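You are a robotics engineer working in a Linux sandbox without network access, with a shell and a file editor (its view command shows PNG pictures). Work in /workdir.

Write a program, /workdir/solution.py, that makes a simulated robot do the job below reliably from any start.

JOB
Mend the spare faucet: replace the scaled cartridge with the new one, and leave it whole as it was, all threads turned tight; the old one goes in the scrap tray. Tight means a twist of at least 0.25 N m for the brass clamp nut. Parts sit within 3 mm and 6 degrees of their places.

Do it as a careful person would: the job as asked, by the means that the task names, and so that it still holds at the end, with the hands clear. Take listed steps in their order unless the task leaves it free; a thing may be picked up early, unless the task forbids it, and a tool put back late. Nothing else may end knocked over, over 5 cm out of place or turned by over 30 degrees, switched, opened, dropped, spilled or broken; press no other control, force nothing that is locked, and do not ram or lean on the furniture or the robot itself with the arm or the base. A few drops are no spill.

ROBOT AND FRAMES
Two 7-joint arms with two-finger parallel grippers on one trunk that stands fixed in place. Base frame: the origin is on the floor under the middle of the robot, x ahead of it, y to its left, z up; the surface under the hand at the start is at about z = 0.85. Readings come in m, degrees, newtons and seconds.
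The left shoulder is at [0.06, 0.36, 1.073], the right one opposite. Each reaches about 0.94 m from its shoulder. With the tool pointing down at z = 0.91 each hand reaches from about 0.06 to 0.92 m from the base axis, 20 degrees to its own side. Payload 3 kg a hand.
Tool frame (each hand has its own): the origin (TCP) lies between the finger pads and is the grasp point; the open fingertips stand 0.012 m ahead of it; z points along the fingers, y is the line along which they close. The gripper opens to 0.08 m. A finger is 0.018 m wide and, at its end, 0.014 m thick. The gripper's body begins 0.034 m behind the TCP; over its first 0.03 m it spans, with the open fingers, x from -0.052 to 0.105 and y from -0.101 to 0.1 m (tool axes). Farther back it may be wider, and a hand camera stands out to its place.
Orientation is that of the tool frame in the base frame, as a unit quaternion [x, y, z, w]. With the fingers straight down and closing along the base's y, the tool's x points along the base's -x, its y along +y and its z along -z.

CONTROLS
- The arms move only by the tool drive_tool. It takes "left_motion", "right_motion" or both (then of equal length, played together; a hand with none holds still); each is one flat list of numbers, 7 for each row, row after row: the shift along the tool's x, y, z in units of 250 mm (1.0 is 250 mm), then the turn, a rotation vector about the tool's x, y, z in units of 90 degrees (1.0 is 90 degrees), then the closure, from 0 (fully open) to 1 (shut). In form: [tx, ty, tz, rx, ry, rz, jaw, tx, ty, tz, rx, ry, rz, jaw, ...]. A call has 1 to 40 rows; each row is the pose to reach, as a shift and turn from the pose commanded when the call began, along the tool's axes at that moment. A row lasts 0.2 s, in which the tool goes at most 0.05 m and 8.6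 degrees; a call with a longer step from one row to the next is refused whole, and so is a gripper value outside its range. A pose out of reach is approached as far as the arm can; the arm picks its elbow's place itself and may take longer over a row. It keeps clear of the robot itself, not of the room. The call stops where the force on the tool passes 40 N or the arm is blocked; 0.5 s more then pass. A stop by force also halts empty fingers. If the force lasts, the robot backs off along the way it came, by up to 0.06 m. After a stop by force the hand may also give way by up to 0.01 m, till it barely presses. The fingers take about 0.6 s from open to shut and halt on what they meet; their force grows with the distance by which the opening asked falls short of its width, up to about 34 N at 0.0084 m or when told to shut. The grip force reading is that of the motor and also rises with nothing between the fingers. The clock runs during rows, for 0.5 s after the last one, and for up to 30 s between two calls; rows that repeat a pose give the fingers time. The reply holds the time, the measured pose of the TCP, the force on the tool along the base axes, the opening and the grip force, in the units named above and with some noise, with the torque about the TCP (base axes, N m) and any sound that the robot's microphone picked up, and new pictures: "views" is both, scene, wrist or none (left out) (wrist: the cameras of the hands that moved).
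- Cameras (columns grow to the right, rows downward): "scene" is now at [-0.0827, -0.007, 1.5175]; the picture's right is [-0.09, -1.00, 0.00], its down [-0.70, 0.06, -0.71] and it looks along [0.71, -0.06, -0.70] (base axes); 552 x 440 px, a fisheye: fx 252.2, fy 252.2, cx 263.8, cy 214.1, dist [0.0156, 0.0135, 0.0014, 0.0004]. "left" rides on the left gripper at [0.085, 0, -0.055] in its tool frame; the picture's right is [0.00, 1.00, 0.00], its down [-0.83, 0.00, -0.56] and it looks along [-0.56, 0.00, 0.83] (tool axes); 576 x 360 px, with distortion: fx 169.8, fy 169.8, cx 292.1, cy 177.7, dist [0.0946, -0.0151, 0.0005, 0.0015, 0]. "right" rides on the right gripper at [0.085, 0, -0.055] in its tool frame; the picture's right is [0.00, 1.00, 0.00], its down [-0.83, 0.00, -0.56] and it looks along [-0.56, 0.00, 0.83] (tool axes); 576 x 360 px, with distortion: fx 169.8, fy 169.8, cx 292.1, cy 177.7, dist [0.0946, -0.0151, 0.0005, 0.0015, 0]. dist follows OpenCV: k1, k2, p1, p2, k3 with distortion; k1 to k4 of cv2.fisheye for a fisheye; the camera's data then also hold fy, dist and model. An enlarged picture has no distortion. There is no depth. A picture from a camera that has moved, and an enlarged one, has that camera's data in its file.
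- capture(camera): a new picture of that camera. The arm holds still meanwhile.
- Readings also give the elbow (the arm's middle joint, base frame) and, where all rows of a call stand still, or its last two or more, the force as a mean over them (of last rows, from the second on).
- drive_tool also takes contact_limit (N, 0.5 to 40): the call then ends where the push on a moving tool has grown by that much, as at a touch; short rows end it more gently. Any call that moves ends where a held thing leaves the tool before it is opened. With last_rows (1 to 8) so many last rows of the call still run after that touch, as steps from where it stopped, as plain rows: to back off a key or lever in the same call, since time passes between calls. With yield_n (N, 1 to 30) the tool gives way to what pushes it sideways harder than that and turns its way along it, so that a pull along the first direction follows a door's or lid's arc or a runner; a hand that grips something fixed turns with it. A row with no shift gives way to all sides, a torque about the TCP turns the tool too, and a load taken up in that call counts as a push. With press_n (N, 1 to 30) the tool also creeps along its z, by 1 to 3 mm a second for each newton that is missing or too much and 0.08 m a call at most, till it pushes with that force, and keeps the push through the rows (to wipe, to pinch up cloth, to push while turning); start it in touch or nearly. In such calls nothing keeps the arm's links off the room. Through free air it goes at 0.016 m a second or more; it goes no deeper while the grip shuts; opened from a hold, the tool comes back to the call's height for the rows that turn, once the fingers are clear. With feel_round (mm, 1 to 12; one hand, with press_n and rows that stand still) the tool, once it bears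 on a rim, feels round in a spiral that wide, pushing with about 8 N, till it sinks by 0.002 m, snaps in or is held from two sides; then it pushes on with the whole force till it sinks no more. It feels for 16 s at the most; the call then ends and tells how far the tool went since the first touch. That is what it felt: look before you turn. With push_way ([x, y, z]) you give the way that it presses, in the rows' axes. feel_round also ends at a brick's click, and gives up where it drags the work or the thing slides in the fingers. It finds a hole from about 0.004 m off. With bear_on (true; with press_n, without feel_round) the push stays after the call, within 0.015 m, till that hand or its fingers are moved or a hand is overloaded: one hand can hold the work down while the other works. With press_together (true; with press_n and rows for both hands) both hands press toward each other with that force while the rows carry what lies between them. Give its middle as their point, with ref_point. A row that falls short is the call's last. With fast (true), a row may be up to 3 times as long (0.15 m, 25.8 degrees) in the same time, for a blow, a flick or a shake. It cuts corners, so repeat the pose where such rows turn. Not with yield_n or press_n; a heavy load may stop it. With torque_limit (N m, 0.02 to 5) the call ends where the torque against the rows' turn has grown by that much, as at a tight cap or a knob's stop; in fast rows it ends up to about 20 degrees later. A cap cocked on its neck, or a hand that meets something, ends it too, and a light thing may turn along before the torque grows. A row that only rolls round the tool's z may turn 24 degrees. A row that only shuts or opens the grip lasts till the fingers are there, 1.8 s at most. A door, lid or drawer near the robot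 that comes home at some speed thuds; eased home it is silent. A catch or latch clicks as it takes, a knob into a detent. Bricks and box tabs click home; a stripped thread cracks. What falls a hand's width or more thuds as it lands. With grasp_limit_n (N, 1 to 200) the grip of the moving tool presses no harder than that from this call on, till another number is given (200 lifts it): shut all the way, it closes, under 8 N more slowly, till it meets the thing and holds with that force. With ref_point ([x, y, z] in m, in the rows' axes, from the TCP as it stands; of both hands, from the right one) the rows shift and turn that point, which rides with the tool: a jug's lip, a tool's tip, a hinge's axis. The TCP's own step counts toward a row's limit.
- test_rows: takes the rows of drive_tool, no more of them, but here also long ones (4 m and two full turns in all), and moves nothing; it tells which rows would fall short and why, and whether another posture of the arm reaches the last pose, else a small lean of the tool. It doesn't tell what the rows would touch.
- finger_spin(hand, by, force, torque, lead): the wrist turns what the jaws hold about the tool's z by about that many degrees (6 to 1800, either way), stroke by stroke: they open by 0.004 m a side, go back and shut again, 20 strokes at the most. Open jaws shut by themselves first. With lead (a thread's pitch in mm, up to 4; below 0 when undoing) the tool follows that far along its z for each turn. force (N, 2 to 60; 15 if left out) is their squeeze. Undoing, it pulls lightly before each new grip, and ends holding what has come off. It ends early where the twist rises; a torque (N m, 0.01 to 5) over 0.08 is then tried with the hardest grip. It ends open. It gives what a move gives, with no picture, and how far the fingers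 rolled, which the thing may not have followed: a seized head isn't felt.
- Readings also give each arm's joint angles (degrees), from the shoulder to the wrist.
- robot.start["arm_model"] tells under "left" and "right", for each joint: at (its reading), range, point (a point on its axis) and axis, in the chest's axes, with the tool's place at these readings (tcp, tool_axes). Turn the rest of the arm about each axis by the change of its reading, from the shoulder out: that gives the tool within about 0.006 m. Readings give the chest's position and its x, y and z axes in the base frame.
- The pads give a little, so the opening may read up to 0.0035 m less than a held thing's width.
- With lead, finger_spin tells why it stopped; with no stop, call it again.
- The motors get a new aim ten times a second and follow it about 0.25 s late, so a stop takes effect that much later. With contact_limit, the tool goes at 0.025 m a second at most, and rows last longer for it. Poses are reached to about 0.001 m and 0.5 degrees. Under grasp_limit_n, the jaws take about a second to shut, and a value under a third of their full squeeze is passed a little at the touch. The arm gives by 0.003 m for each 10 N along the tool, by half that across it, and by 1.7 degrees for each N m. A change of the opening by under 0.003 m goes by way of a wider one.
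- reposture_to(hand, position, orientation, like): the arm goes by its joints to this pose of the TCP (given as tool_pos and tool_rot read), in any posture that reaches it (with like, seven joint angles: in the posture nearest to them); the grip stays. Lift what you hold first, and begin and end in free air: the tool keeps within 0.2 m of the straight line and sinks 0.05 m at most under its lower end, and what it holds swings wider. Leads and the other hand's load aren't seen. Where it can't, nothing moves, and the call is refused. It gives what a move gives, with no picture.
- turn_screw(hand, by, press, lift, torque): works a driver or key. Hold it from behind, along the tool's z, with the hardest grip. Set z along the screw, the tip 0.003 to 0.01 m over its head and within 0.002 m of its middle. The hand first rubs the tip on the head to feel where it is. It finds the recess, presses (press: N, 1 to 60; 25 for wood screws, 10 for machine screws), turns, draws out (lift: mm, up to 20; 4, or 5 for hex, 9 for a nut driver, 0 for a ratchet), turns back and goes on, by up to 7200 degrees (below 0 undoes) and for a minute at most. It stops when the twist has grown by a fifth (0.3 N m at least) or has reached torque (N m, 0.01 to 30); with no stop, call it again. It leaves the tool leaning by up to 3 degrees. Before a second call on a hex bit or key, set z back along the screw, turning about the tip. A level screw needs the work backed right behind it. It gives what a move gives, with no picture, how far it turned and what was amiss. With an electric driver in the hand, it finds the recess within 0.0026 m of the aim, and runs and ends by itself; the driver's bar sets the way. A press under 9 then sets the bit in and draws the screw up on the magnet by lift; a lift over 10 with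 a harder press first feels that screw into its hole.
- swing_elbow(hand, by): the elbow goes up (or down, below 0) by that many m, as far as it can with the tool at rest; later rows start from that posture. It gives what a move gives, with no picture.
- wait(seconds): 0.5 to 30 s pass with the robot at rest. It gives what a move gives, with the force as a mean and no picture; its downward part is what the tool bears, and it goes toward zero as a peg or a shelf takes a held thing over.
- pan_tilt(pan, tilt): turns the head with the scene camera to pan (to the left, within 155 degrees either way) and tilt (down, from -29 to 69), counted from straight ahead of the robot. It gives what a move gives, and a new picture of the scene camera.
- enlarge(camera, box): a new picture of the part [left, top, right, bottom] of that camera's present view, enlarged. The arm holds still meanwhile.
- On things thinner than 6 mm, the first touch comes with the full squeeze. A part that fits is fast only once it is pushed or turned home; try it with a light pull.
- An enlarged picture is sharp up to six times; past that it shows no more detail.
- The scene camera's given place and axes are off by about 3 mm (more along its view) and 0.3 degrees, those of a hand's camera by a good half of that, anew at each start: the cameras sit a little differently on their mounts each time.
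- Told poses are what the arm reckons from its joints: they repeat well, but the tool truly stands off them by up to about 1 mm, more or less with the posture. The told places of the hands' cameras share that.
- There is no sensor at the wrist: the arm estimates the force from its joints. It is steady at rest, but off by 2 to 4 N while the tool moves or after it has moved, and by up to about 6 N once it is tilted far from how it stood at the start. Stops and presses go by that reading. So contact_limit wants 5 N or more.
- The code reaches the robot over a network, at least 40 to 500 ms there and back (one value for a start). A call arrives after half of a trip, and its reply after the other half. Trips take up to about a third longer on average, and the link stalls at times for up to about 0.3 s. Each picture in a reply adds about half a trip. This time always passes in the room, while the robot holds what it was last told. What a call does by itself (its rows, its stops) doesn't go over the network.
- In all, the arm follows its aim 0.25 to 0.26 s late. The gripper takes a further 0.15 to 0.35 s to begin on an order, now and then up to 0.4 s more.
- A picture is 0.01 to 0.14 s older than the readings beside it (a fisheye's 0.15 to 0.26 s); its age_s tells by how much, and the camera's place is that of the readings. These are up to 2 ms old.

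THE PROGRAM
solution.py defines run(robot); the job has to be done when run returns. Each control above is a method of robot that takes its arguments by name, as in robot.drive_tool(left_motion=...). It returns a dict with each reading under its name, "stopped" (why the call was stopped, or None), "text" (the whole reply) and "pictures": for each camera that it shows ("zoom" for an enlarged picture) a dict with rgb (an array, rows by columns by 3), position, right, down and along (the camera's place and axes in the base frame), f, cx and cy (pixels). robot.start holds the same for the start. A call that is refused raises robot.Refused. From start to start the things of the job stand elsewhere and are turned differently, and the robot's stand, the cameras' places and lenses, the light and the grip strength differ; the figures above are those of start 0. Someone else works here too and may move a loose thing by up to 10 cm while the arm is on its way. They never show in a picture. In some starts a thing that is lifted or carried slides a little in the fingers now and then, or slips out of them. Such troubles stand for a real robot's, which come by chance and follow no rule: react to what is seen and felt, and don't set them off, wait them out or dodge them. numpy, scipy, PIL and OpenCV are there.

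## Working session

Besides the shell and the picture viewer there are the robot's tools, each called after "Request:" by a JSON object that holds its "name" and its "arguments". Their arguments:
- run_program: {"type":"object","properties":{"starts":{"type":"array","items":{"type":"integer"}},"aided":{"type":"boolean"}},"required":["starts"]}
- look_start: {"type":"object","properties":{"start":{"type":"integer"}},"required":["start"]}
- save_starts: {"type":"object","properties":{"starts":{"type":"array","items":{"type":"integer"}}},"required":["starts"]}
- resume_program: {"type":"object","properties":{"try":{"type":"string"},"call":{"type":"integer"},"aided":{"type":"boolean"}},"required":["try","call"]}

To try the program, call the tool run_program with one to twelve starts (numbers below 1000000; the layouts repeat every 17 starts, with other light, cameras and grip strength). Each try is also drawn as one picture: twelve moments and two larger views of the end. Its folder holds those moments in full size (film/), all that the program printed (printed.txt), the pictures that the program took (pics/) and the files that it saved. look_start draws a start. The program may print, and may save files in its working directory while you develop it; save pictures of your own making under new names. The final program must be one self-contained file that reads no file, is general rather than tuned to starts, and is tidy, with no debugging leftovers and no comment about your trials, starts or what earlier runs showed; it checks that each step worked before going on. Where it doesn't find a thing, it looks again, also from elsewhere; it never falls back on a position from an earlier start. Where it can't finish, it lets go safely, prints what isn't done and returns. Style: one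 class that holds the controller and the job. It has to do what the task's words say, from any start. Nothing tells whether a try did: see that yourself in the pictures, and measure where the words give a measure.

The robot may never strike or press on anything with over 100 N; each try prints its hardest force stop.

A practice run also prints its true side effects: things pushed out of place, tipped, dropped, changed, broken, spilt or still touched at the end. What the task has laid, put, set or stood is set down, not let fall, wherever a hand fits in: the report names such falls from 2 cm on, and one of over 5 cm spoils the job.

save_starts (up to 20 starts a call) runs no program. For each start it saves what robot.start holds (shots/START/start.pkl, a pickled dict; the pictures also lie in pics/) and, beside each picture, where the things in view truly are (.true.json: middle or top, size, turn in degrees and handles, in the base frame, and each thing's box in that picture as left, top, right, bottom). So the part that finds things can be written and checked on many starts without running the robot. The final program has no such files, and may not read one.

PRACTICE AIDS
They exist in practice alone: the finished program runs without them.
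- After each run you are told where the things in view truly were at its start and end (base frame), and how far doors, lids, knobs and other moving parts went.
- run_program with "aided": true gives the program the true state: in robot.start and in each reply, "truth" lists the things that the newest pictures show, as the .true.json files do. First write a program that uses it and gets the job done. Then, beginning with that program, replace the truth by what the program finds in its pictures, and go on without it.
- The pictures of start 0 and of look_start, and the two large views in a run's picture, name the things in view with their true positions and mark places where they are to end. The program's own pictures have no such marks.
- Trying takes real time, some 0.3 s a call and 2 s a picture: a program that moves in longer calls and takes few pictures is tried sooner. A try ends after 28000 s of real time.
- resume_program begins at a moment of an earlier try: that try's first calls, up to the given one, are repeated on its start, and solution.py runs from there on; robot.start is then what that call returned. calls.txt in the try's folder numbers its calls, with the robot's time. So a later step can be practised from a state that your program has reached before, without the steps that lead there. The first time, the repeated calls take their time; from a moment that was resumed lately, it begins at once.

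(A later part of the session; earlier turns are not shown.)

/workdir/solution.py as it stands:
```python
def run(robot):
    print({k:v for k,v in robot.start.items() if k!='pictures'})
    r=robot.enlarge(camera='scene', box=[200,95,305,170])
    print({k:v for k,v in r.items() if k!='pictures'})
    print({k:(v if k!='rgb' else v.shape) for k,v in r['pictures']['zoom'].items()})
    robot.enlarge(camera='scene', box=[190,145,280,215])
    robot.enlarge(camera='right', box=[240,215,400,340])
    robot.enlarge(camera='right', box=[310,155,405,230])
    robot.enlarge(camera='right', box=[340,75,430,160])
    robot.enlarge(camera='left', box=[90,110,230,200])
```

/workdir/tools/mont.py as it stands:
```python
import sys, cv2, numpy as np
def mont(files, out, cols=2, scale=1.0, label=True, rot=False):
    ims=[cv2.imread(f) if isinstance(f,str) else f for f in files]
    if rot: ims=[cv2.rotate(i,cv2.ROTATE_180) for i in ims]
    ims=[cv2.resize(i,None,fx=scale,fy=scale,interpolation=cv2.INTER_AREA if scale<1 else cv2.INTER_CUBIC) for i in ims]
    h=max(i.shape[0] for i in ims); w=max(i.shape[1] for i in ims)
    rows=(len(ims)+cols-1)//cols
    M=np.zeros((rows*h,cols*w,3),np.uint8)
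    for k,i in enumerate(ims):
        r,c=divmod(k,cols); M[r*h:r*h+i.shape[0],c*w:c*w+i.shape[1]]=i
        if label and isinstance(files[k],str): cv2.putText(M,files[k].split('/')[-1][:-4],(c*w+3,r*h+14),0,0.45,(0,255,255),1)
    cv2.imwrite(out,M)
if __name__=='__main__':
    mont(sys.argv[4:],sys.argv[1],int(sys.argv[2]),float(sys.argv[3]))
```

View /workdir/v/a.png

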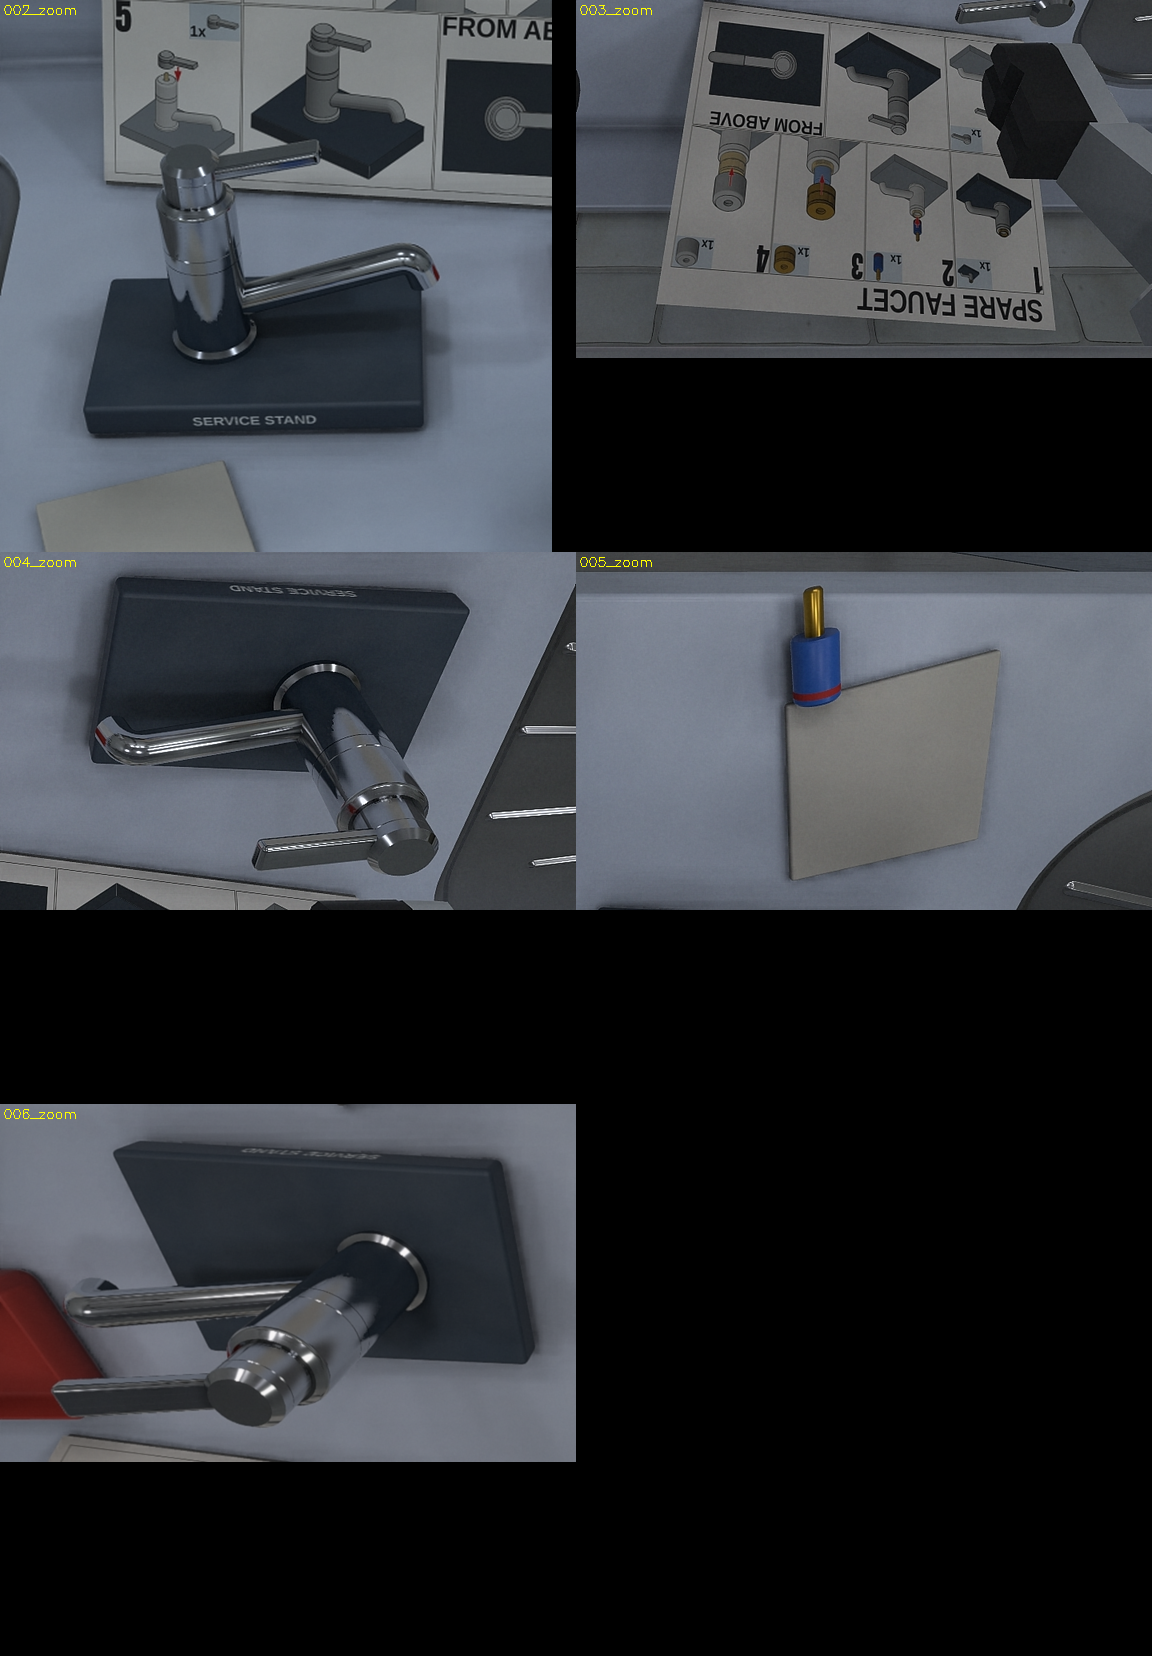

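```bash
cd /workdir; cat > tools/lay.py <<'E'
import json,sys,pickle,glob
for s in map(int,sys.argv[1:]):
    th={}
    for c in ['scene','right','left']:
        for t in json.load(open(f'shots/{s}/pics/000_{c}.true.json'))['things']: th[t['name']]=t
    st=pickle.load(open(f'shots/{s}/start.pkl','rb'))
    print('---',s,st['left_tool_pos'],st['right_tool_pos'],st['chest position'],st['head pan, tilt'])
    for n,t in th.items(): print('  ',n,t.get('centre',t.get('top')),t['size'],t['yaw'],t.get('tilt'),t.get('foot_top_z'))
E
python3 tools/lay.py $(seq 0 16); python3 tools/mont.py v/a.png 3 1 shots/{1,2,3,4,5,6,7,8,9}/pics/000_scene.png
```

```text
--- 0 [0.5948, 0.3511, 1.2245] [0.4675, -0.1298, 1.2582] [-0.0001, 0.0001, 1.0729] [-4.9, 44.7]
   faucet body [0.704, 0.053, 0.907] [0.233, 0.14, 0.115] -93.0 0 [0.85, 0.965]
   cartridge [0.46, 0.06, 0.862] [0.025, 0.025, 0.06] -74.0 90 [0.845, 0.88]
   chrome cover [0.706, 0.09, 0.975] [0.049, 0.049, 0.035] -93.0 0 [0.957, 0.992]
   faucet lever [0.704, 0.059, 1.009] [0.098, 0.036, 0.033] -93.0 0 [0.992, 1.025]
   spare scrap [0.77, -0.24, 0.854] [0.144, 0.104] -90.0 None None
   spares pad [0.536, 0.127, 0.853] [0.12, 0.12, 0.006] -75.0 0 [0.85, 0.856]
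   side plate [0.575, -0.28, 0.86] [0.2, 0.197, 0.02] -90.0 0 [0.85, 0.87]
--- 1 [0.5007, 0.32, 1.1949] [0.6421, -0.154, 1.2013] [-0.0002, -0.0, 1.0729] [2.0, 37.6]
   faucet body [0.749, 0.098, 0.907] [0.233, 0.14, 0.115] -72.0 0 [0.85, 0.965]
   cartridge [0.524, -0.013, 0.88] [0.025, 0.025, 0.06] 89.0 0 [0.85, 0.91]
   chrome cover [0.737, 0.133, 0.975] [0.049, 0.049, 0.035] -72.0 0 [0.957, 0.992]
   faucet lever [0.747, 0.103, 1.009] [0.098, 0.036, 0.033] -72.0 0 [0.992, 1.025]
   spare scrap [0.77, -0.24, 0.854] [0.144, 0.104] -90.0 None None
   side plate [0.575, -0.28, 0.86] [0.2, 0.197, 0.02] -90.0 0 [0.85, 0.87]
   scrap tray [0.77, -0.24, 0.865] [0.15, 0.11, 0.03] -90.0 0 [0.85, 0.88]
   spares pad [0.54, 0.13, 0.853] [0.12, 0.12, 0.006] -90.0 0 [0.85, 0.856]
   faucet leaflet [0.988, -0.123, 0.983] [0.42, 0.193, 0.265] -96.0 0 [0.85, 1.115]
--- 2 [0.586, 0.296, 1.2553] [0.6014, -0.2179, 1.1995] [0.0002, -0.0002, 1.073] [16.0, 36.6]
   faucet body [0.616, 0.058, 0.907] [0.233, 0.14, 0.115] -105.0 0 [0.85, 0.965]
   cartridge [0.472, -0.066, 0.88] [0.025, 0.025, 0.06] -41.0 0 [0.85, 0.91]
   chrome cover [0.626, 0.093, 0.975] [0.049, 0.049, 0.035] -105.0 0 [0.957, 0.992]
   faucet lever [0.618, 0.063, 1.009] [0.098, 0.036, 0.033] -105.0 0 [0.992, 1.025]
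   spare scrap [0.67, -0.24, 0.854] [0.144, 0.104] -90.0 None None
   scrap tray [0.67, -0.24, 0.865] [0.15, 0.11, 0.03] -90.0 0 [0.85, 0.88]
   side plate [0.475, -0.28, 0.86] [0.2, 0.197, 0.02] -90.0 0 [0.85, 0.87]
   faucet leaflet [0.898, -0.106, 0.983] [0.42, 0.193, 0.265] -85.0 0 [0.85, 1.115]
--- 3 [0.5481, 0.4092, 1.2145] [0.5013, -0.1161, 1.1964] [0.0001, -0.0, 1.0729] [-6.3, 47.3]
   faucet body [0.654, 0.175, 0.907] [0.233, 0.14, 0.115] -96.0 0 [0.85, 0.965]
   cartridge [0.524, 0.14, 0.88] [0.025, 0.025, 0.06] -133.0 0 [0.85, 0.91]
   chrome cover [0.658, 0.211, 0.975] [0.049, 0.049, 0.035] -96.0 0 [0.957, 0.992]
   faucet lever [0.655, 0.18, 1.009] [0.098, 0.036, 0.033] -96.0 0 [0.992, 1.025]
   spare scrap [0.67, -0.14, 0.854] [0.144, 0.104] -90.0 None None
   side plate [0.475, -0.18, 0.86] [0.2, 0.197, 0.02] -90.0 0 [0.85, 0.87]
   scrap tray [0.67, -0.14, 0.865] [0.15, 0.11, 0.03] -90.0 0 [0.85, 0.88]
   spares pad [0.44, 0.23, 0.853] [0.12, 0.12, 0.006] -90.0 0 [0.85, 0.856]
--- 4 [0.4554, 0.2716, 1.2627] [0.5527, -0.1615, 1.2172] [-0.0001, 0.0001, 1.0732] [17.3, 28.2]
   faucet body [0.667, 0.113, 0.907] [0.233, 0.14, 0.115] -91.0 0 [0.85, 0.965]
   cartridge [0.56, 0.058, 0.88] [0.025, 0.025, 0.06] 89.0 0 [0.85, 0.91]
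   chrome cover [0.668, 0.15, 0.975] [0.049, 0.049, 0.035] -91.0 0 [0.957, 0.992]
   faucet lever [0.667, 0.118, 1.009] [0.098, 0.036, 0.033] -91.0 0 [0.992, 1.025]
   spare scrap [0.72, -0.14, 0.854] [0.144, 0.104] -90.0 None None
   side plate [0.525, -0.18, 0.86] [0.2, 0.197, 0.02] -90.0 0 [0.85, 0.87]
   scrap tray [0.72, -0.14, 0.865] [0.15, 0.11, 0.03] -90.0 0 [0.85, 0.88]
   spares pad [0.49, 0.23, 0.853] [0.12, 0.12, 0.006] -90.0 0 [0.85, 0.856]
--- 5 [0.5232, 0.3085, 1.2177] [0.5366, -0.2035, 1.2328] [0.0001, 0.0001, 1.0732] [-22.5, 17.4]
   faucet body [0.734, 0.068, 0.907] [0.233, 0.14, 0.115] -77.0 0 [0.85, 0.965]
   cartridge [0.587, -0.084, 0.88] [0.025, 0.025, 0.06] 96.0 0 [0.85, 0.91]
   chrome cover [0.726, 0.103, 0.975] [0.049, 0.049, 0.035] -77.0 0 [0.957, 0.992]
   faucet lever [0.732, 0.073, 1.009] [0.098, 0.036, 0.033] -77.0 0 [0.992, 1.025]
   spare scrap [0.77, -0.24, 0.854] [0.144, 0.104] -90.0 None None
   side plate [0.575, -0.28, 0.86] [0.2, 0.197, 0.02] -90.0 0 [0.85, 0.87]
   spares pad [0.54, 0.13, 0.853] [0.12, 0.12, 0.006] -90.0 0 [0.85, 0.856]
   scrap tray [0.77, -0.24, 0.865] [0.15, 0.11, 0.03] -90.0 0 [0.85, 0.88]
--- 6 [0.5213, 0.3151, 1.2364] [0.6123, -0.1655, 1.1823] [0.0001, 0.0, 1.073] [2.7, 37.0]
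   faucet body [0.691, 0.143, 0.907] [0.233, 0.14, 0.115] -78.0 0 [0.85, 0.965]
   cartridge [0.552, 0.045, 0.88] [0.025, 0.025, 0.06] -61.0 0 [0.85, 0.91]
   chrome cover [0.684, 0.179, 0.975] [0.049, 0.049, 0.035] -78.0 0 [0.957, 0.992]
   faucet lever [0.69, 0.149, 1.009] [0.098, 0.036, 0.033] -78.0 0 [0.992, 1.025]
   spare scrap [0.72, -0.19, 0.854] [0.144, 0.104] -90.0 None None
   scrap tray [0.72, -0.19, 0.865] [0.15, 0.11, 0.03] -90.0 0 [0.85, 0.88]
   side plate [0.525, -0.23, 0.86] [0.2, 0.197, 0.02] -90.0 0 [0.85, 0.87]
   spares pad [0.49, 0.18, 0.853] [0.12, 0.12, 0.006] -90.0 0 [0.85, 0.856]
   faucet leaflet [0.958, -0.026, 0.983] [0.42, 0.193, 0.265] -86.0 0 [0.85, 1.115]
--- 7 [0.4327, 0.2957, 1.2118] [0.6138, -0.0863, 1.2335] [-0.0001, 0.0002, 1.0731] [-9.5, 47.1]
   faucet body [0.623, 0.135, 0.907] [0.233, 0.14, 0.115] -107.0 0 [0.85, 0.965]
   cartridge [0.385, 0.148, 0.886] [0.025, 0.025, 0.06] -13.0 0 [0.856, 0.916]
   chrome cover [0.634, 0.17, 0.975] [0.049, 0.049, 0.035] -107.0 0 [0.957, 0.992]
   faucet lever [0.625, 0.14, 1.009] [0.098, 0.036, 0.033] -107.0 0 [0.992, 1.025]
   spare scrap [0.67, -0.14, 0.854] [0.144, 0.104] -90.0 None None
   scrap tray [0.67, -0.14, 0.865] [0.15, 0.11, 0.03] -90.0 0 [0.85, 0.88]
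   spares pad [0.436, 0.151, 0.853] [0.12, 0.12, 0.006] -84.0 0 [0.85, 0.856]
   faucet leaflet [0.868, 0.037, 0.983] [0.42, 0.193, 0.265] -83.0 0 [0.85, 1.115]
   side plate [0.475, -0.18, 0.86] [0.2, 0.197, 0.02] -90.0 0 [0.85, 0.87]
--- 8 [0.4857, 0.192, 1.2421] [0.5923, -0.2654, 1.2453] [-0.0002, 0.0, 1.0731] [-23.6, 36.8]
   faucet body [0.582, 0.009, 0.907] [0.233, 0.14, 0.115] -64.0 0 [0.85, 0.965]
   cartridge [0.332, -0.032, 0.88] [0.025, 0.025, 0.06] -152.0 0 [0.85, 0.91]
   chrome cover [0.566, 0.042, 0.975] [0.049, 0.049, 0.035] -64.0 0 [0.957, 0.992]
   faucet lever [0.58, 0.014, 1.009] [0.098, 0.036, 0.033] -64.0 0 [0.992, 1.025]
   spare scrap [0.62, -0.24, 0.854] [0.144, 0.104] -90.0 None None
   scrap tray [0.62, -0.24, 0.865] [0.15, 0.11, 0.03] -90.0 0 [0.85, 0.88]
   spares pad [0.39, 0.13, 0.853] [0.12, 0.12, 0.006] -90.0 0 [0.85, 0.856]
   side plate [0.425, -0.28, 0.86] [0.2, 0.197, 0.02] -90.0 0 [0.85, 0.87]
   faucet leaflet [0.833, -0.052, 0.983] [0.42, 0.193, 0.265] -88.0 0 [0.85, 1.115]
--- 9 [0.6138, 0.2576, 1.21] [0.568, -0.2257, 1.2518] [-0.0001, -0.0001, 1.073] [-1.7, 40.3]
   faucet body [0.594, 0.049, 0.907] [0.233, 0.14, 0.115] -115.0 0 [0.85, 0.965]
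   cartridge [0.318, 0.189, 0.886] [0.025, 0.025, 0.06] 43.0 0 [0.856, 0.916]
   chrome cover [0.61, 0.082, 0.975] [0.049, 0.049, 0.035] -115.0 0 [0.957, 0.992]
   faucet lever [0.596, 0.054, 1.009] [0.098, 0.036, 0.033] -115.0 0 [0.992, 1.025]
   spare scrap [0.62, -0.19, 0.854] [0.144, 0.104] -90.0 None None
   scrap tray [0.62, -0.19, 0.865] [0.15, 0.11, 0.03] -90.0 0 [0.85, 0.88]
   side plate [0.425, -0.23, 0.86] [0.2, 0.197, 0.02] -90.0 0 [0.85, 0.87]
   faucet leaflet [0.834, -0.087, 0.983] [0.42, 0.193, 0.265] -86.0 0 [0.85, 1.115]
   spares pad [0.368, 0.186, 0.853] [0.12, 0.12, 0.006] -88.0 0 [0.85, 0.856]
--- 10 [0.6271, 0.2874, 1.2416] [0.517, -0.188, 1.2681] [-0.0001, 0.0002, 1.0731] [-5.2, 43.3]
   faucet body [0.738, -0.005, 0.907] [0.233, 0.14, 0.115] -63.0 0 [0.85, 0.965]
   cartridge [0.623, 0.22, 0.88] [0.025, 0.025, 0.06] 57.0 0 [0.85, 0.91]
   chrome cover [0.721, 0.027, 0.975] [0.049, 0.049, 0.035] -63.0 0 [0.957, 0.992]
   faucet lever [0.735, -0.001, 1.009] [0.098, 0.036, 0.033] -63.0 0 [0.992, 1.025]
   spare scrap [0.77, -0.24, 0.854] [0.144, 0.104] -90.0 None None
   side plate [0.575, -0.28, 0.86] [0.2, 0.197, 0.02] -90.0 0 [0.85, 0.87]
   spares pad [0.54, 0.13, 0.853] [0.12, 0.12, 0.006] -90.0 0 [0.85, 0.856]
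--- 11 [0.3773, 0.3495, 1.2641] [0.5514, -0.1131, 1.2057] [-0.0002, -0.0001, 1.073] [26.9, 35.5]
   faucet body [0.771, 0.221, 0.907] [0.233, 0.14, 0.115] -84.0 0 [0.85, 0.965]
   cartridge [0.528, 0.361, 0.88] [0.025, 0.025, 0.06] -80.0 0 [0.85, 0.91]
   chrome cover [0.767, 0.257, 0.975] [0.049, 0.049, 0.035] -84.0 0 [0.957, 0.992]
   faucet lever [0.77, 0.226, 1.009] [0.098, 0.036, 0.033] -84.0 0 [0.992, 1.025]
   spare scrap [0.82, -0.09, 0.854] [0.144, 0.104] -90.0 None None
   side plate [0.625, -0.13, 0.86] [0.2, 0.197, 0.02] -90.0 0 [0.85, 0.87]
   scrap tray [0.82, -0.09, 0.865] [0.15, 0.11, 0.03] -90.0 0 [0.85, 0.88]
--- 12 [0.5273, 0.3835, 1.2237] [0.5465, -0.0887, 1.1824] [-0.0002, -0.0, 1.0731] [5.4, 45.4]
   faucet body [0.567, 0.167, 0.907] [0.233, 0.14, 0.115] -91.0 0 [0.85, 0.965]
   cartridge [0.426, 0.197, 0.886] [0.025, 0.025, 0.06] -169.0 0 [0.856, 0.916]
   chrome cover [0.568, 0.203, 0.975] [0.049, 0.049, 0.035] -91.0 0 [0.957, 0.992]
   faucet lever [0.568, 0.172, 1.009] [0.098, 0.036, 0.033] -91.0 0 [0.992, 1.025]
   spare scrap [0.62, -0.09, 0.854] [0.144, 0.104] -90.0 None None
   scrap tray [0.62, -0.09, 0.865] [0.15, 0.11, 0.03] -90.0 0 [0.85, 0.88]
   side plate [0.425, -0.13, 0.86] [0.2, 0.197, 0.02] -90.0 0 [0.85, 0.87]
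   faucet leaflet [0.851, 0.076, 0.983] [0.42, 0.193, 0.265] -85.0 0 [0.85, 1.115]
   spares pad [0.387, 0.169, 0.853] [0.12, 0.12, 0.006] -77.0 0 [0.85, 0.856]
--- 13 [0.5727, 0.2953, 1.2535] [0.6145, -0.222, 1.2563] [-0.0, -0.0001, 1.0729] [2.3, 45.2]
   faucet body [0.672, 0.083, 0.907] [0.233, 0.14, 0.115] -93.0 0 [0.85, 0.965]
   cartridge [0.419, 0.01, 0.88] [0.025, 0.025, 0.06] -131.0 0 [0.85, 0.91]
   chrome cover [0.674, 0.119, 0.975] [0.049, 0.049, 0.035] -93.0 0 [0.957, 0.992]
   faucet lever [0.673, 0.088, 1.009] [0.098, 0.036, 0.033] -93.0 0 [0.992, 1.025]
   spare scrap [0.67, -0.24, 0.854] [0.144, 0.104] -90.0 None None
   scrap tray [0.67, -0.24, 0.865] [0.15, 0.11, 0.03] -90.0 0 [0.85, 0.88]
   side plate [0.475, -0.28, 0.86] [0.2, 0.197, 0.02] -90.0 0 [0.85, 0.87]
--- 14 [0.5444, 0.3539, 1.273] [0.5963, -0.2038, 1.221] [0.0001, 0.0, 1.0732] [21.7, 44.0]
   faucet body [0.638, 0.103, 0.907] [0.233, 0.14, 0.115] -82.0 0 [0.85, 0.965]
   cartridge [0.465, 0.066, 0.88] [0.025, 0.025, 0.06] 143.0 0 [0.85, 0.91]
   chrome cover [0.633, 0.139, 0.975] [0.049, 0.049, 0.035] -82.0 0 [0.957, 0.992]
   faucet lever [0.637, 0.108, 1.009] [0.098, 0.036, 0.033] -82.0 0 [0.992, 1.025]
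   spare scrap [0.67, -0.19, 0.854] [0.144, 0.104] -90.0 None None
   scrap tray [0.67, -0.19, 0.865] [0.15, 0.11, 0.03] -90.0 0 [0.85, 0.88]
   side plate [0.475, -0.23, 0.86] [0.2, 0.197, 0.02] -90.0 0 [0.85, 0.87]
   faucet leaflet [0.854, -0.083, 0.983] [0.42, 0.193, 0.265] -87.0 0 [0.85, 1.115]
--- 15 [0.5119, 0.2897, 1.2198] [0.5338, -0.1132, 1.2056] [-0.0, 0.0002, 1.0731] [-0.5, 46.8]
   faucet body [0.628, 0.126, 0.907] [0.233, 0.14, 0.115] -71.0 0 [0.85, 0.965]
   cartridge [0.432, 0.034, 0.88] [0.025, 0.025, 0.06] 57.0 0 [0.85, 0.91]
   chrome cover [0.616, 0.161, 0.975] [0.049, 0.049, 0.035] -71.0 0 [0.957, 0.992]
   faucet lever [0.626, 0.131, 1.009] [0.098, 0.036, 0.033] -71.0 0 [0.992, 1.025]
   spare scrap [0.67, -0.19, 0.854] [0.144, 0.104] -90.0 None None
   side plate [0.475, -0.23, 0.86] [0.2, 0.197, 0.02] -90.0 0 [0.85, 0.87]
   scrap tray [0.67, -0.19, 0.865] [0.15, 0.11, 0.03] -90.0 0 [0.85, 0.88]
   spares pad [0.44, 0.18, 0.853] [0.12, 0.12, 0.006] -90.0 0 [0.85, 0.856]
--- 16 [0.6154, 0.2692, 1.2351] [0.6288, -0.2667, 1.2163] [-0.0002, 0.0, 1.0728] [-22.5, 47.5]
   faucet body [0.6, 0.055, 0.907] [0.233, 0.14, 0.115] -98.0 0 [0.85, 0.965]
   cartridge [0.406, 0.17, 0.886] [0.025, 0.025, 0.06] -97.0 0 [0.856, 0.916]
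   chrome cover [0.605, 0.092, 0.975] [0.049, 0.049, 0.035] -98.0 0 [0.957, 0.992]
   faucet lever [0.601, 0.061, 1.009] [0.098, 0.036, 0.033] -98.0 0 [0.992, 1.025]
   spare scrap [0.67, -0.24, 0.854] [0.144, 0.104] -90.0 None None
   scrap tray [0.67, -0.24, 0.865] [0.15, 0.11, 0.03] -90.0 0 [0.85, 0.88]
   side plate [0.475, -0.28, 0.86] [0.2, 0.197, 0.02] -90.0 0 [0.85, 0.87]
   faucet leaflet [0.882, -0.098, 0.983] [0.42, 0.193, 0.265] -98.0 0 [0.85, 1.115]
   spares pad [0.43, 0.146, 0.853] [0.12, 0.12, 0.006] -92.0 0 [0.85, 0.856]
```

View /workdir/v/a.png

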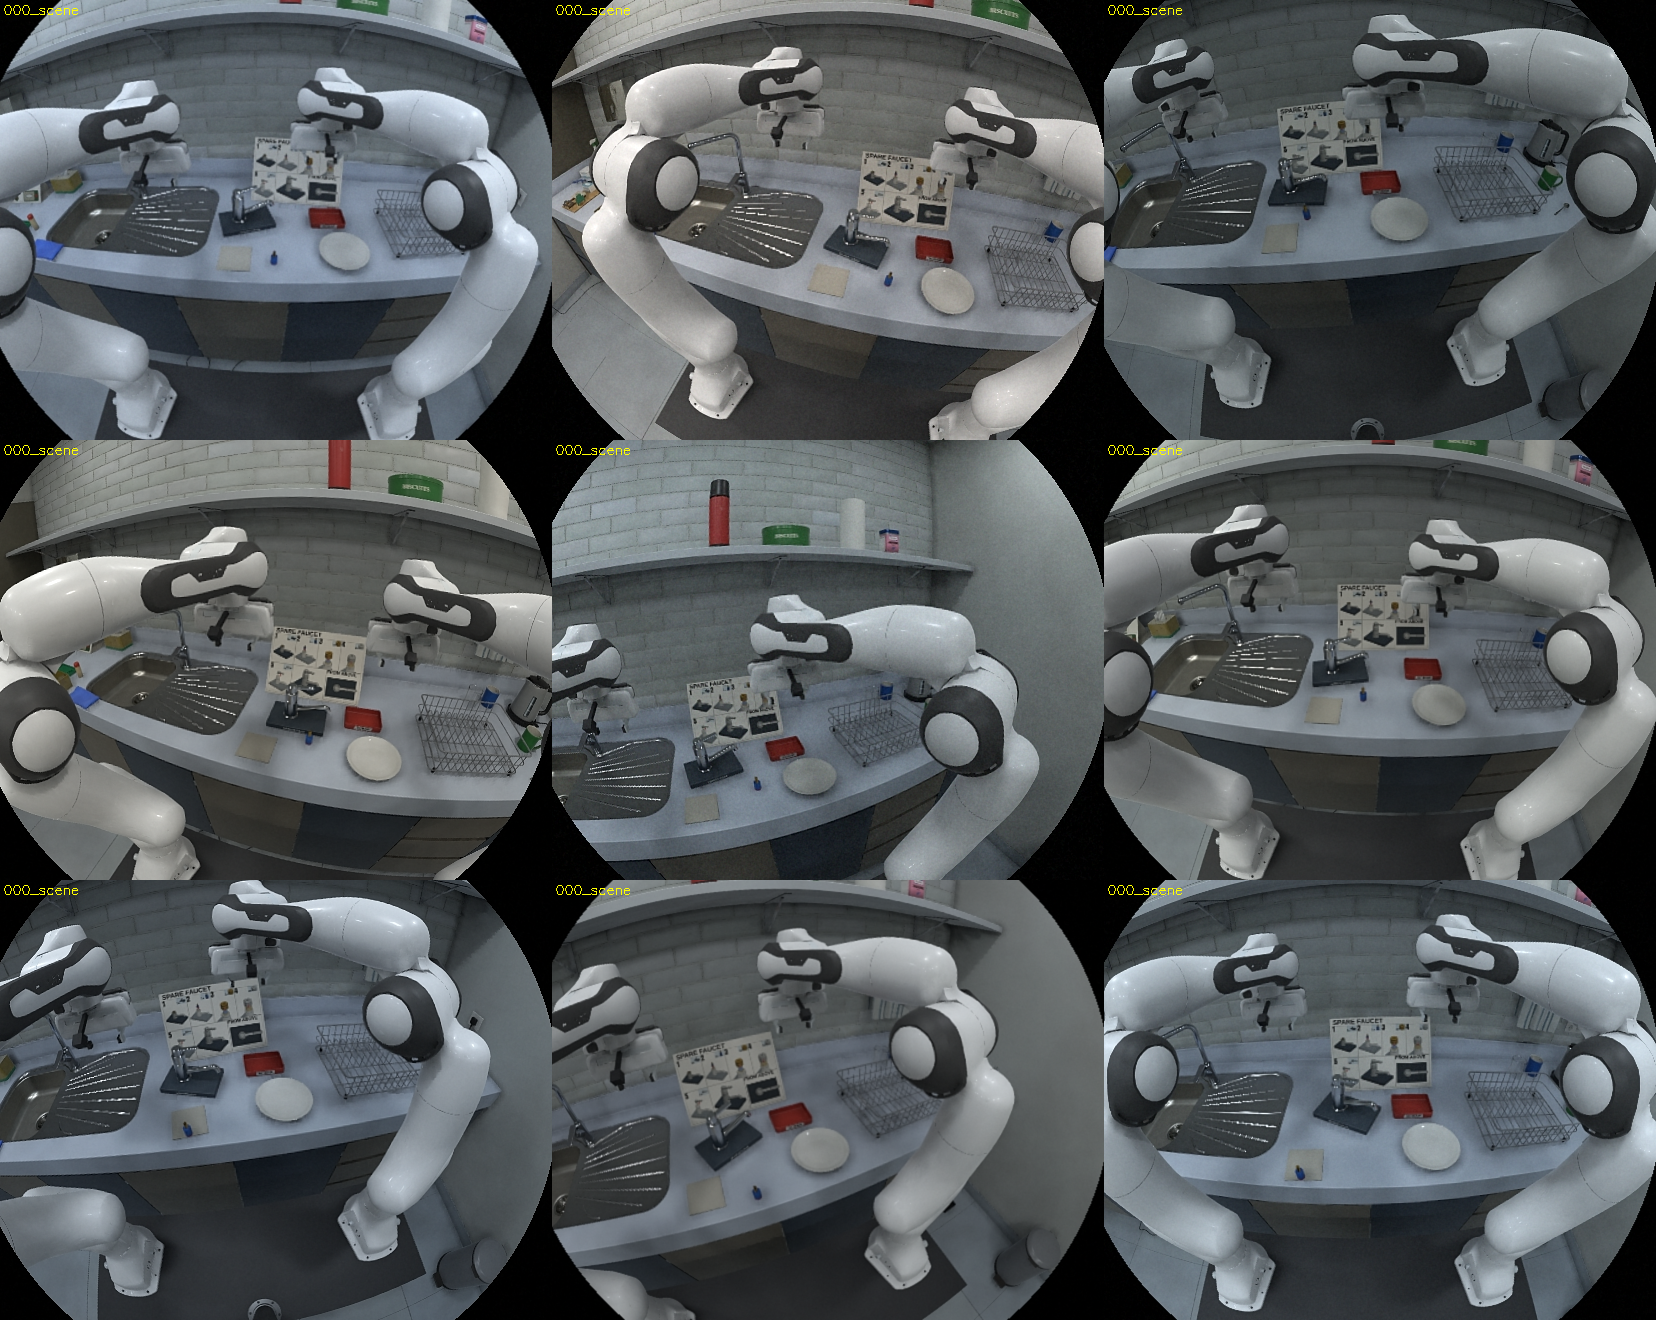

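Request:
{"name": "save_starts", "arguments": {"starts": [17,34,51,68,18,19,20,21,24,26,27,28,29,33,1000,1001,1002,1003,500004,500005]}}

```text
shots/17: start.pkl, pics/000_scene.true.json, pics/000_right.true.json, pics/000_left.true.json
shots/34: start.pkl, pics/000_scene.true.json, pics/000_right.true.json, pics/000_left.true.json
shots/51: start.pkl, pics/000_scene.true.json, pics/000_right.true.json, pics/000_left.true.json
shots/68: start.pkl, pics/000_scene.true.json, pics/000_right.true.json, pics/000_left.true.json
shots/18: start.pkl, pics/000_scene.true.json, pics/000_right.true.json, pics/000_left.true.json
shots/19: start.pkl, pics/000_scene.true.json, pics/000_right.true.json, pics/000_left.true.json
shots/20: start.pkl, pics/000_scene.true.json, pics/000_right.true.json, pics/000_left.true.json
shots/21: start.pkl, pics/000_scene.true.json, pics/000_right.true.json, pics/000_left.true.json
shots/24: start.pkl, pics/000_scene.true.json, pics/000_right.true.json, pics/000_left.true.json
shots/26: start.pkl, pics/000_scene.true.json, pics/000_right.true.json, pics/000_left.true.json
shots/27: start.pkl, pics/000_scene.true.json, pics/000_right.true.json, pics/000_left.true.json
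shots/28: start.pkl, pics/000_scene.true.json, pics/000_right.true.json, pics/000_left.true.json
shots/29: start.pkl, pics/000_scene.true.json, pics/000_right.true.json, pics/000_left.true.json
shots/33: start.pkl, pics/000_scene.true.json, pics/000_right.true.json, pics/000_left.true.json
shots/1000: start.pkl, pics/000_scene.true.json, pics/000_right.true.json, pics/000_left.true.json
shots/1001: start.pkl, pics/000_scene.true.json, pics/000_right.true.json, pics/000_left.true.json
shots/1002: start.pkl, pics/000_scene.true.json, pics/000_right.true.json, pics/000_left.true.json
shots/1003: start.pkl, pics/000_scene.true.json, pics/000_right.true.json, pics/000_left.true.json
shots/500004: start.pkl, pics/000_scene.true.json, pics/000_right.true.json, pics/000_left.true.json
shots/500005: start.pkl, pics/000_scene.true.json, pics/000_right.true.json, pics/000_left.true.json
```

```bash
cd /workdir; python3 tools/lay.py 17 34 51 68 18 19 20 21 24 26 27 28 29 33 1000 1001 1002 1003 500004 500005 | grep -E -- '---|body|cartr|pad'
```

```text
--- 17 [0.4483, 0.2544, 1.242] [0.531, -0.2075, 1.1703] [-0.0001, 0.0, 1.0731] [-27.9, 37.0]
   faucet body [0.704, 0.053, 0.907] [0.233, 0.14, 0.115] -93.0 0 [0.85, 0.965]
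   cartridge [0.46, 0.059, 0.862] [0.025, 0.025, 0.06] -74.0 90 [0.845, 0.88]
   spares pad [0.536, 0.127, 0.853] [0.12, 0.12, 0.006] -75.0 0 [0.85, 0.856]
--- 34 [0.5769, 0.2205, 1.2153] [0.4995, -0.1272, 1.2704] [-0.0002, -0.0001, 1.0729] [18.7, 27.9]
   faucet body [0.704, 0.053, 0.907] [0.233, 0.14, 0.115] -93.0 0 [0.85, 0.965]
   cartridge [0.46, 0.059, 0.862] [0.025, 0.025, 0.06] -74.0 90 [0.845, 0.88]
   spares pad [0.536, 0.127, 0.853] [0.12, 0.12, 0.006] -75.0 0 [0.85, 0.856]
--- 51 [0.4561, 0.254, 1.2025] [0.6034, -0.2506, 1.259] [0.0001, -0.0, 1.0728] [12.6, 44.8]
   faucet body [0.704, 0.053, 0.907] [0.233, 0.14, 0.115] -93.0 0 [0.85, 0.965]
   cartridge [0.46, 0.059, 0.862] [0.025, 0.025, 0.06] -74.0 90 [0.845, 0.88]
   spares pad [0.536, 0.127, 0.853] [0.12, 0.12, 0.006] -75.0 0 [0.85, 0.856]
--- 68 [0.6029, 0.2452, 1.2628] [0.4882, -0.2179, 1.2221] [-0.0, -0.0001, 1.0731] [2.6, 44.7]
   faucet body [0.704, 0.053, 0.907] [0.233, 0.14, 0.115] -93.0 0 [0.85, 0.965]
   cartridge [0.46, 0.059, 0.862] [0.025, 0.025, 0.06] -74.0 90 [0.845, 0.88]
   spares pad [0.536, 0.127, 0.853] [0.12, 0.12, 0.006] -75.0 0 [0.85, 0.856]
--- 18 [0.4809, 0.3143, 1.1853] [0.6092, -0.2213, 1.1861] [-0.0003, 0.0, 1.0731] [1.2, 47.0]
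   faucet body [0.749, 0.098, 0.907] [0.233, 0.14, 0.115] -72.0 0 [0.85, 0.965]
   cartridge [0.524, -0.013, 0.88] [0.025, 0.025, 0.06] 89.0 0 [0.85, 0.91]
   spares pad [0.54, 0.13, 0.853] [0.12, 0.12, 0.006] -90.0 0 [0.85, 0.856]
--- 19 [0.5924, 0.2528, 1.2526] [0.6328, -0.2921, 1.201] [-0.0002, 0.0, 1.073] [-2.8, 45.2]
   faucet body [0.616, 0.058, 0.907] [0.233, 0.14, 0.115] -105.0 0 [0.85, 0.965]
   cartridge [0.472, -0.066, 0.88] [0.025, 0.025, 0.06] -41.0 0 [0.85, 0.91]
   spares pad [0.44, 0.13, 0.853] [0.12, 0.12, 0.006] -90.0 0 [0.85, 0.856]
--- 20 [0.4985, 0.4222, 1.1706] [0.558, -0.0436, 1.2401] [0.0, 0.0001, 1.073] [-0.4, 46.1]
   faucet body [0.654, 0.175, 0.907] [0.233, 0.14, 0.115] -96.0 0 [0.85, 0.965]
   cartridge [0.524, 0.14, 0.88] [0.025, 0.025, 0.06] -133.0 0 [0.85, 0.91]
   spares pad [0.44, 0.23, 0.853] [0.12, 0.12, 0.006] -90.0 0 [0.85, 0.856]
--- 21 [0.5266, 0.3503, 1.1915] [0.5824, -0.1553, 1.209] [-0.0001, -0.0001, 1.0731] [-6.9, 47.7]
   faucet body [0.667, 0.113, 0.907] [0.233, 0.14, 0.115] -91.0 0 [0.85, 0.965]
   cartridge [0.56, 0.058, 0.88] [0.025, 0.025, 0.06] 89.0 0 [0.85, 0.91]
   spares pad [0.49, 0.23, 0.853] [0.12, 0.12, 0.006] -90.0 0 [0.85, 0.856]
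--- 24 [0.4153, 0.3092, 1.2425] [0.6001, -0.1224, 1.1877] [0.0001, -0.0, 1.073] [5.9, 45.9]
   faucet body [0.623, 0.135, 0.907] [0.233, 0.14, 0.115] -107.0 0 [0.85, 0.965]
   cartridge [0.385, 0.148, 0.886] [0.025, 0.025, 0.06] -13.0 0 [0.856, 0.916]
   spares pad [0.436, 0.151, 0.853] [0.12, 0.12, 0.006] -84.0 0 [0.85, 0.856]
--- 26 [0.5082, 0.3423, 1.2491] [0.6056, -0.1371, 1.2606] [0.0002, 0.0003, 1.0731] [-26.3, 41.7]
   faucet body [0.594, 0.049, 0.907] [0.233, 0.14, 0.115] -115.0 0 [0.85, 0.965]
   cartridge [0.318, 0.189, 0.886] [0.025, 0.025, 0.06] 43.0 0 [0.856, 0.916]
   spares pad [0.368, 0.186, 0.853] [0.12, 0.12, 0.006] -88.0 0 [0.85, 0.856]
--- 27 [0.5053, 0.2528, 1.2678] [0.5953, -0.2389, 1.2157] [0.0, 0.0001, 1.0731] [1.6, 43.7]
   faucet body [0.738, -0.005, 0.907] [0.233, 0.14, 0.115] -63.0 0 [0.85, 0.965]
   cartridge [0.623, 0.22, 0.88] [0.025, 0.025, 0.06] 57.0 0 [0.85, 0.91]
   spares pad [0.54, 0.13, 0.853] [0.12, 0.12, 0.006] -90.0 0 [0.85, 0.856]
--- 28 [0.4628, 0.3566, 1.2153] [0.5552, -0.103, 1.2549] [0.0, 0.0001, 1.073] [10.0, 36.9]
   faucet body [0.771, 0.221, 0.907] [0.233, 0.14, 0.115] -84.0 0 [0.85, 0.965]
   cartridge [0.528, 0.361, 0.88] [0.025, 0.025, 0.06] -80.0 0 [0.85, 0.91]
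   spares pad [0.59, 0.28, 0.853] [0.12, 0.12, 0.006] -90.0 0 [0.85, 0.856]
--- 29 [0.5593, 0.3914, 1.2568] [0.5091, -0.0608, 1.2713] [0.0001, -0.0, 1.073] [-0.1, 47.9]
   faucet body [0.568, 0.166, 0.907] [0.233, 0.14, 0.115] -91.0 0 [0.85, 0.965]
   cartridge [0.426, 0.197, 0.886] [0.025, 0.025, 0.06] -169.0 0 [0.856, 0.916]
--- 33 [0.501, 0.2922, 1.2093] [0.6256, -0.2138, 1.1925] [-0.0001, -0.0002, 1.0732] [-22.3, 41.3]
   faucet body [0.6, 0.055, 0.907] [0.233, 0.14, 0.115] -98.0 0 [0.85, 0.965]
   cartridge [0.406, 0.17, 0.886] [0.025, 0.025, 0.06] -97.0 0 [0.856, 0.916]
   spares pad [0.43, 0.146, 0.853] [0.12, 0.12, 0.006] -92.0 0 [0.85, 0.856]
--- 1000 [0.5567, 0.302, 1.2519] [0.5366, -0.1987, 1.227] [-0.0001, -0.0, 1.073] [6.7, 45.8]
   faucet body [0.638, 0.103, 0.907] [0.233, 0.14, 0.115] -82.0 0 [0.85, 0.965]
   cartridge [0.465, 0.066, 0.88] [0.025, 0.025, 0.06] 143.0 0 [0.85, 0.91]
   spares pad [0.44, 0.18, 0.853] [0.12, 0.12, 0.006] -90.0 0 [0.85, 0.856]
--- 1001 [0.5504, 0.3284, 1.1888] [0.6424, -0.1138, 1.1909] [-0.0, -0.0, 1.073] [-1.6, 33.8]
   faucet body [0.628, 0.126, 0.907] [0.233, 0.14, 0.115] -71.0 0 [0.85, 0.965]
   cartridge [0.432, 0.034, 0.88] [0.025, 0.025, 0.06] 57.0 0 [0.85, 0.91]
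   spares pad [0.44, 0.18, 0.853] [0.12, 0.12, 0.006] -90.0 0 [0.85, 0.856]
--- 1002 [0.6158, 0.2521, 1.2491] [0.6542, -0.1448, 1.1953] [-0.0, 0.0, 1.0731] [16.2, 22.8]
   faucet body [0.6, 0.055, 0.907] [0.233, 0.14, 0.115] -98.0 0 [0.85, 0.965]
   cartridge [0.406, 0.17, 0.886] [0.025, 0.025, 0.06] -97.0 0 [0.856, 0.916]
   spares pad [0.43, 0.146, 0.853] [0.12, 0.12, 0.006] -92.0 0 [0.85, 0.856]
--- 1003 [0.5154, 0.1988, 1.2161] [0.5224, -0.2349, 1.2464] [-0.0001, -0.0, 1.0728] [17.5, 43.2]
   faucet body [0.704, 0.053, 0.907] [0.233, 0.14, 0.115] -93.0 0 [0.85, 0.965]
   cartridge [0.46, 0.059, 0.862] [0.025, 0.025, 0.06] -74.0 90 [0.845, 0.88]
   spares pad [0.536, 0.127, 0.853] [0.12, 0.12, 0.006] -75.0 0 [0.85, 0.856]
--- 500004 [0.5257, 0.3037, 1.1746] [0.51, -0.2427, 1.2408] [0.0002, 0.0001, 1.073] [-8.9, 37.8]
   faucet body [0.704, 0.053, 0.907] [0.233, 0.14, 0.115] -93.0 0 [0.85, 0.965]
   cartridge [0.46, 0.059, 0.862] [0.025, 0.025, 0.06] -74.0 90 [0.845, 0.88]
   spares pad [0.536, 0.127, 0.853] [0.12, 0.12, 0.006] -75.0 0 [0.85, 0.856]
--- 500005 [0.4704, 0.3044, 1.1785] [0.5609, -0.1376, 1.2585] [0.0001, 0.0, 1.0731] [4.6, 37.6]
   faucet body [0.749, 0.098, 0.907] [0.233, 0.14, 0.115] -72.0 0 [0.85, 0.965]
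   cartridge [0.524, -0.013, 0.88] [0.025, 0.025, 0.06] 89.0 0 [0.85, 0.91]
   spares pad [0.54, 0.13, 0.853] [0.12, 0.12, 0.006] -90.0 0 [0.85, 0.856]
```

```bash
cd /workdir; mkdir -p exp; cat > exp/lib.py <<'E'
import numpy as np, cv2, json
from scipy.spatial.transform import Rotation as Rot
np.set_printoptions(precision=4, suppress=True, linewidth=200)
DOWN=np.diag([-1.,1,-1])
def Rz(d): return Rot.from_euler('z',d,degrees=True).as_matrix()
def Ry(d): return Rot.from_euler('y',d,degrees=True).as_matrix()
def Rx(d): return Rot.from_euler('x',d,degrees=True).as_matrix()
def down(yaw,pitch=0): return Rz(yaw)@Ry(-pitch)@DOWN
def project(pic,P):
    P=np.atleast_2d(P)-np.array(pic['position'])
    c=P@np.array([pic['right'],pic['down'],pic['along']]).T
    x,y=c[:,0]/c[:,2],c[:,1]/c[:,2]
    d=pic.get('dist')
    if d is not None and pic.get('model')=='fisheye':
        r=np.hypot(x,y)+1e-12; t=np.arctan(r); td=t*(1+d[0]*t**2+d[1]*t**4+d[2]*t**6+d[3]*t**8); x,y=x*td/r,y*td/r
    elif d is not None:
        r2=x*x+y*y; k=1+d[0]*r2+d[1]*r2**2+d[4]*r2**3
        x,y=x*k+2*d[2]*x*y+d[3]*(r2+2*x*x), y*k+d[2]*(r2+2*y*y)+2*d[3]*x*y
    return np.c_[pic['cx']+pic['f']*x,pic['cy']+pic.get('fy',pic['f'])*y]
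class X:
    def __init__(s,robot):
        s.r=robot; s.s=dict(robot.start); s.truth={}; s.n=0; s.pics=dict(robot.start.get('pictures',{}))
        s.jaw={h:(0.0 if s.s.get(h+'_width',.08)>0.078 else 1.0) for h in('left','right')}
        s.take(robot.start,False)
    def take(s,o,show=True):
        s.s.update(o); s.pics.update(o.get('pictures') or {})
        for t in o.get('truth') or []: s.truth[t['name']]=t
        return o
    def call(s,name,show=None,**k):
        s.n+=1
        o=s.take(getattr(s.r,name)(**k))
        if show: print(f'[{s.n}] {name}',{a:b for a,b in k.items() if 'motion' not in a},'->',' | '.join(l for l in o['text'].split('\n') if not any(w in l for w in ('chest','head pan','elbow',('right_' if show=='left' else 'left_')))), '| STOP:',o['stopped'])
        return o
    def pos(s,h): return np.array(s.s[h+'_tool_pos'])
    def rot(s,h): return Rot.from_quat(s.s[h+'_tool_rot']).as_matrix()
    def go(s,h,p=None,R=None,jaw=None,v=0.04,w=8,hold=0,show=False,**k):
        p0,R0=s.pos(h),s.rot(h)
        p=p0 if p is None else np.array(p,float); R=R0 if R is None else R
        if jaw is not None: s.jaw[h]=jaw
        d=R0.T@(p-p0); rv=Rot.from_matrix(R0.T@R).as_rotvec(degrees=True)
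        n=int(max(1,np.ceil(np.linalg.norm(d)/v),np.ceil(np.linalg.norm(rv)/w)))
        n=min(n,40-hold)
        rows=[]
        for i in list(range(1,n+1))+[n]*hold: rows+=list(d*i/n/0.25)+list(rv*i/n/90)+[s.jaw[h]]
        k.setdefault('views','none')
        o=s.call('drive_tool',show=h if show else None,**{h+'_motion':[float(x) for x in rows]},**k)
        if o['stopped'] and not show: print(f'[{s.n}] stopped:',o['stopped'])
        return o
    def by(s,h,d,**k): return s.go(h,s.pos(h)+np.array(d),**k)
    def width(s,h,w,**k): return s.go(h,jaw=1-w/0.08,**k)
    def cap(s,cam): return s.call('capture',camera=cam)['pictures'][cam]
    def zoom(s,cam,P,half,fresh=True):
        pic=s.cap(cam) if fresh or cam not in s.pics else s.pics[cam]
        u=project(pic,P)[0]; H,W=pic['rgb'].shape[:2]
        r=max(half*pic['f']/np.linalg.norm(np.array(P)-pic['position']),H/12)
        a=W/H if cam!='scene' else 1
        b=[int(max(0,u[0]-r*a)),int(max(0,u[1]-r)),int(min(W,u[0]+r*a)),int(min(H,u[1]+r))]
        return s.call('enlarge',camera=cam,box=b)['pictures']['zoom']
    def tr(s,*names):
        for n,t in s.truth.items():
            if not names or any(a in n for a in names): print('   T',n,t.get('centre',t.get('top')),t['size'],t['yaw'],t.get('tilt'),t.get('foot_top_z'),{k:v for k,v in t.items() if k not in('name','centre','top','size','yaw','tilt','foot_top_z')})
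E
cat > tools/mk.sh <<'E'
#!/bin/bash
cat /workdir/exp/lib.py "$1" > /workdir/solution.py
E
chmod +x tools/mk.sh
cat > exp/e1.py <<'E'
def run(robot):
    x=X(robot); L='left'; Rr='right'
    c=np.array(x.truth['chrome cover']['centre']); yaw=x.truth['faucet lever']['yaw']
    A=lambda z:np.array([c[0],c[1],z])
    x.go(Rr,[c[0]-0.12,c[1]-0.2,1.0],down(60,75),show=True)
    x.go(L,A(1.12),down(yaw),show=True)
    x.zoom(L,A(1.0),0.06)
    x.zoom(Rr,A(0.98),0.05)
    x.go(L,A(1.012),down(yaw),show=True,jaw=0.3)
    x.go(L,A(1.012),down(yaw),show=True)
    x.go(L,jaw=1,show=True,hold=2)
    x.zoom(L,A(1.0),0.04)
    for i in range(10):
        x.by(L,[0,0,0.002],show=True,hold=2)
    x.by(L,[0,0,0.04],show=True)
    x.zoom(Rr,A(1.02),0.05)
    x.zoom(L,A(1.0),0.03)
    x.zoom('scene',A(1.0),0.05)
    x.tr()
E
tools/mk.sh exp/e1.py
```

```text
(no output)
```

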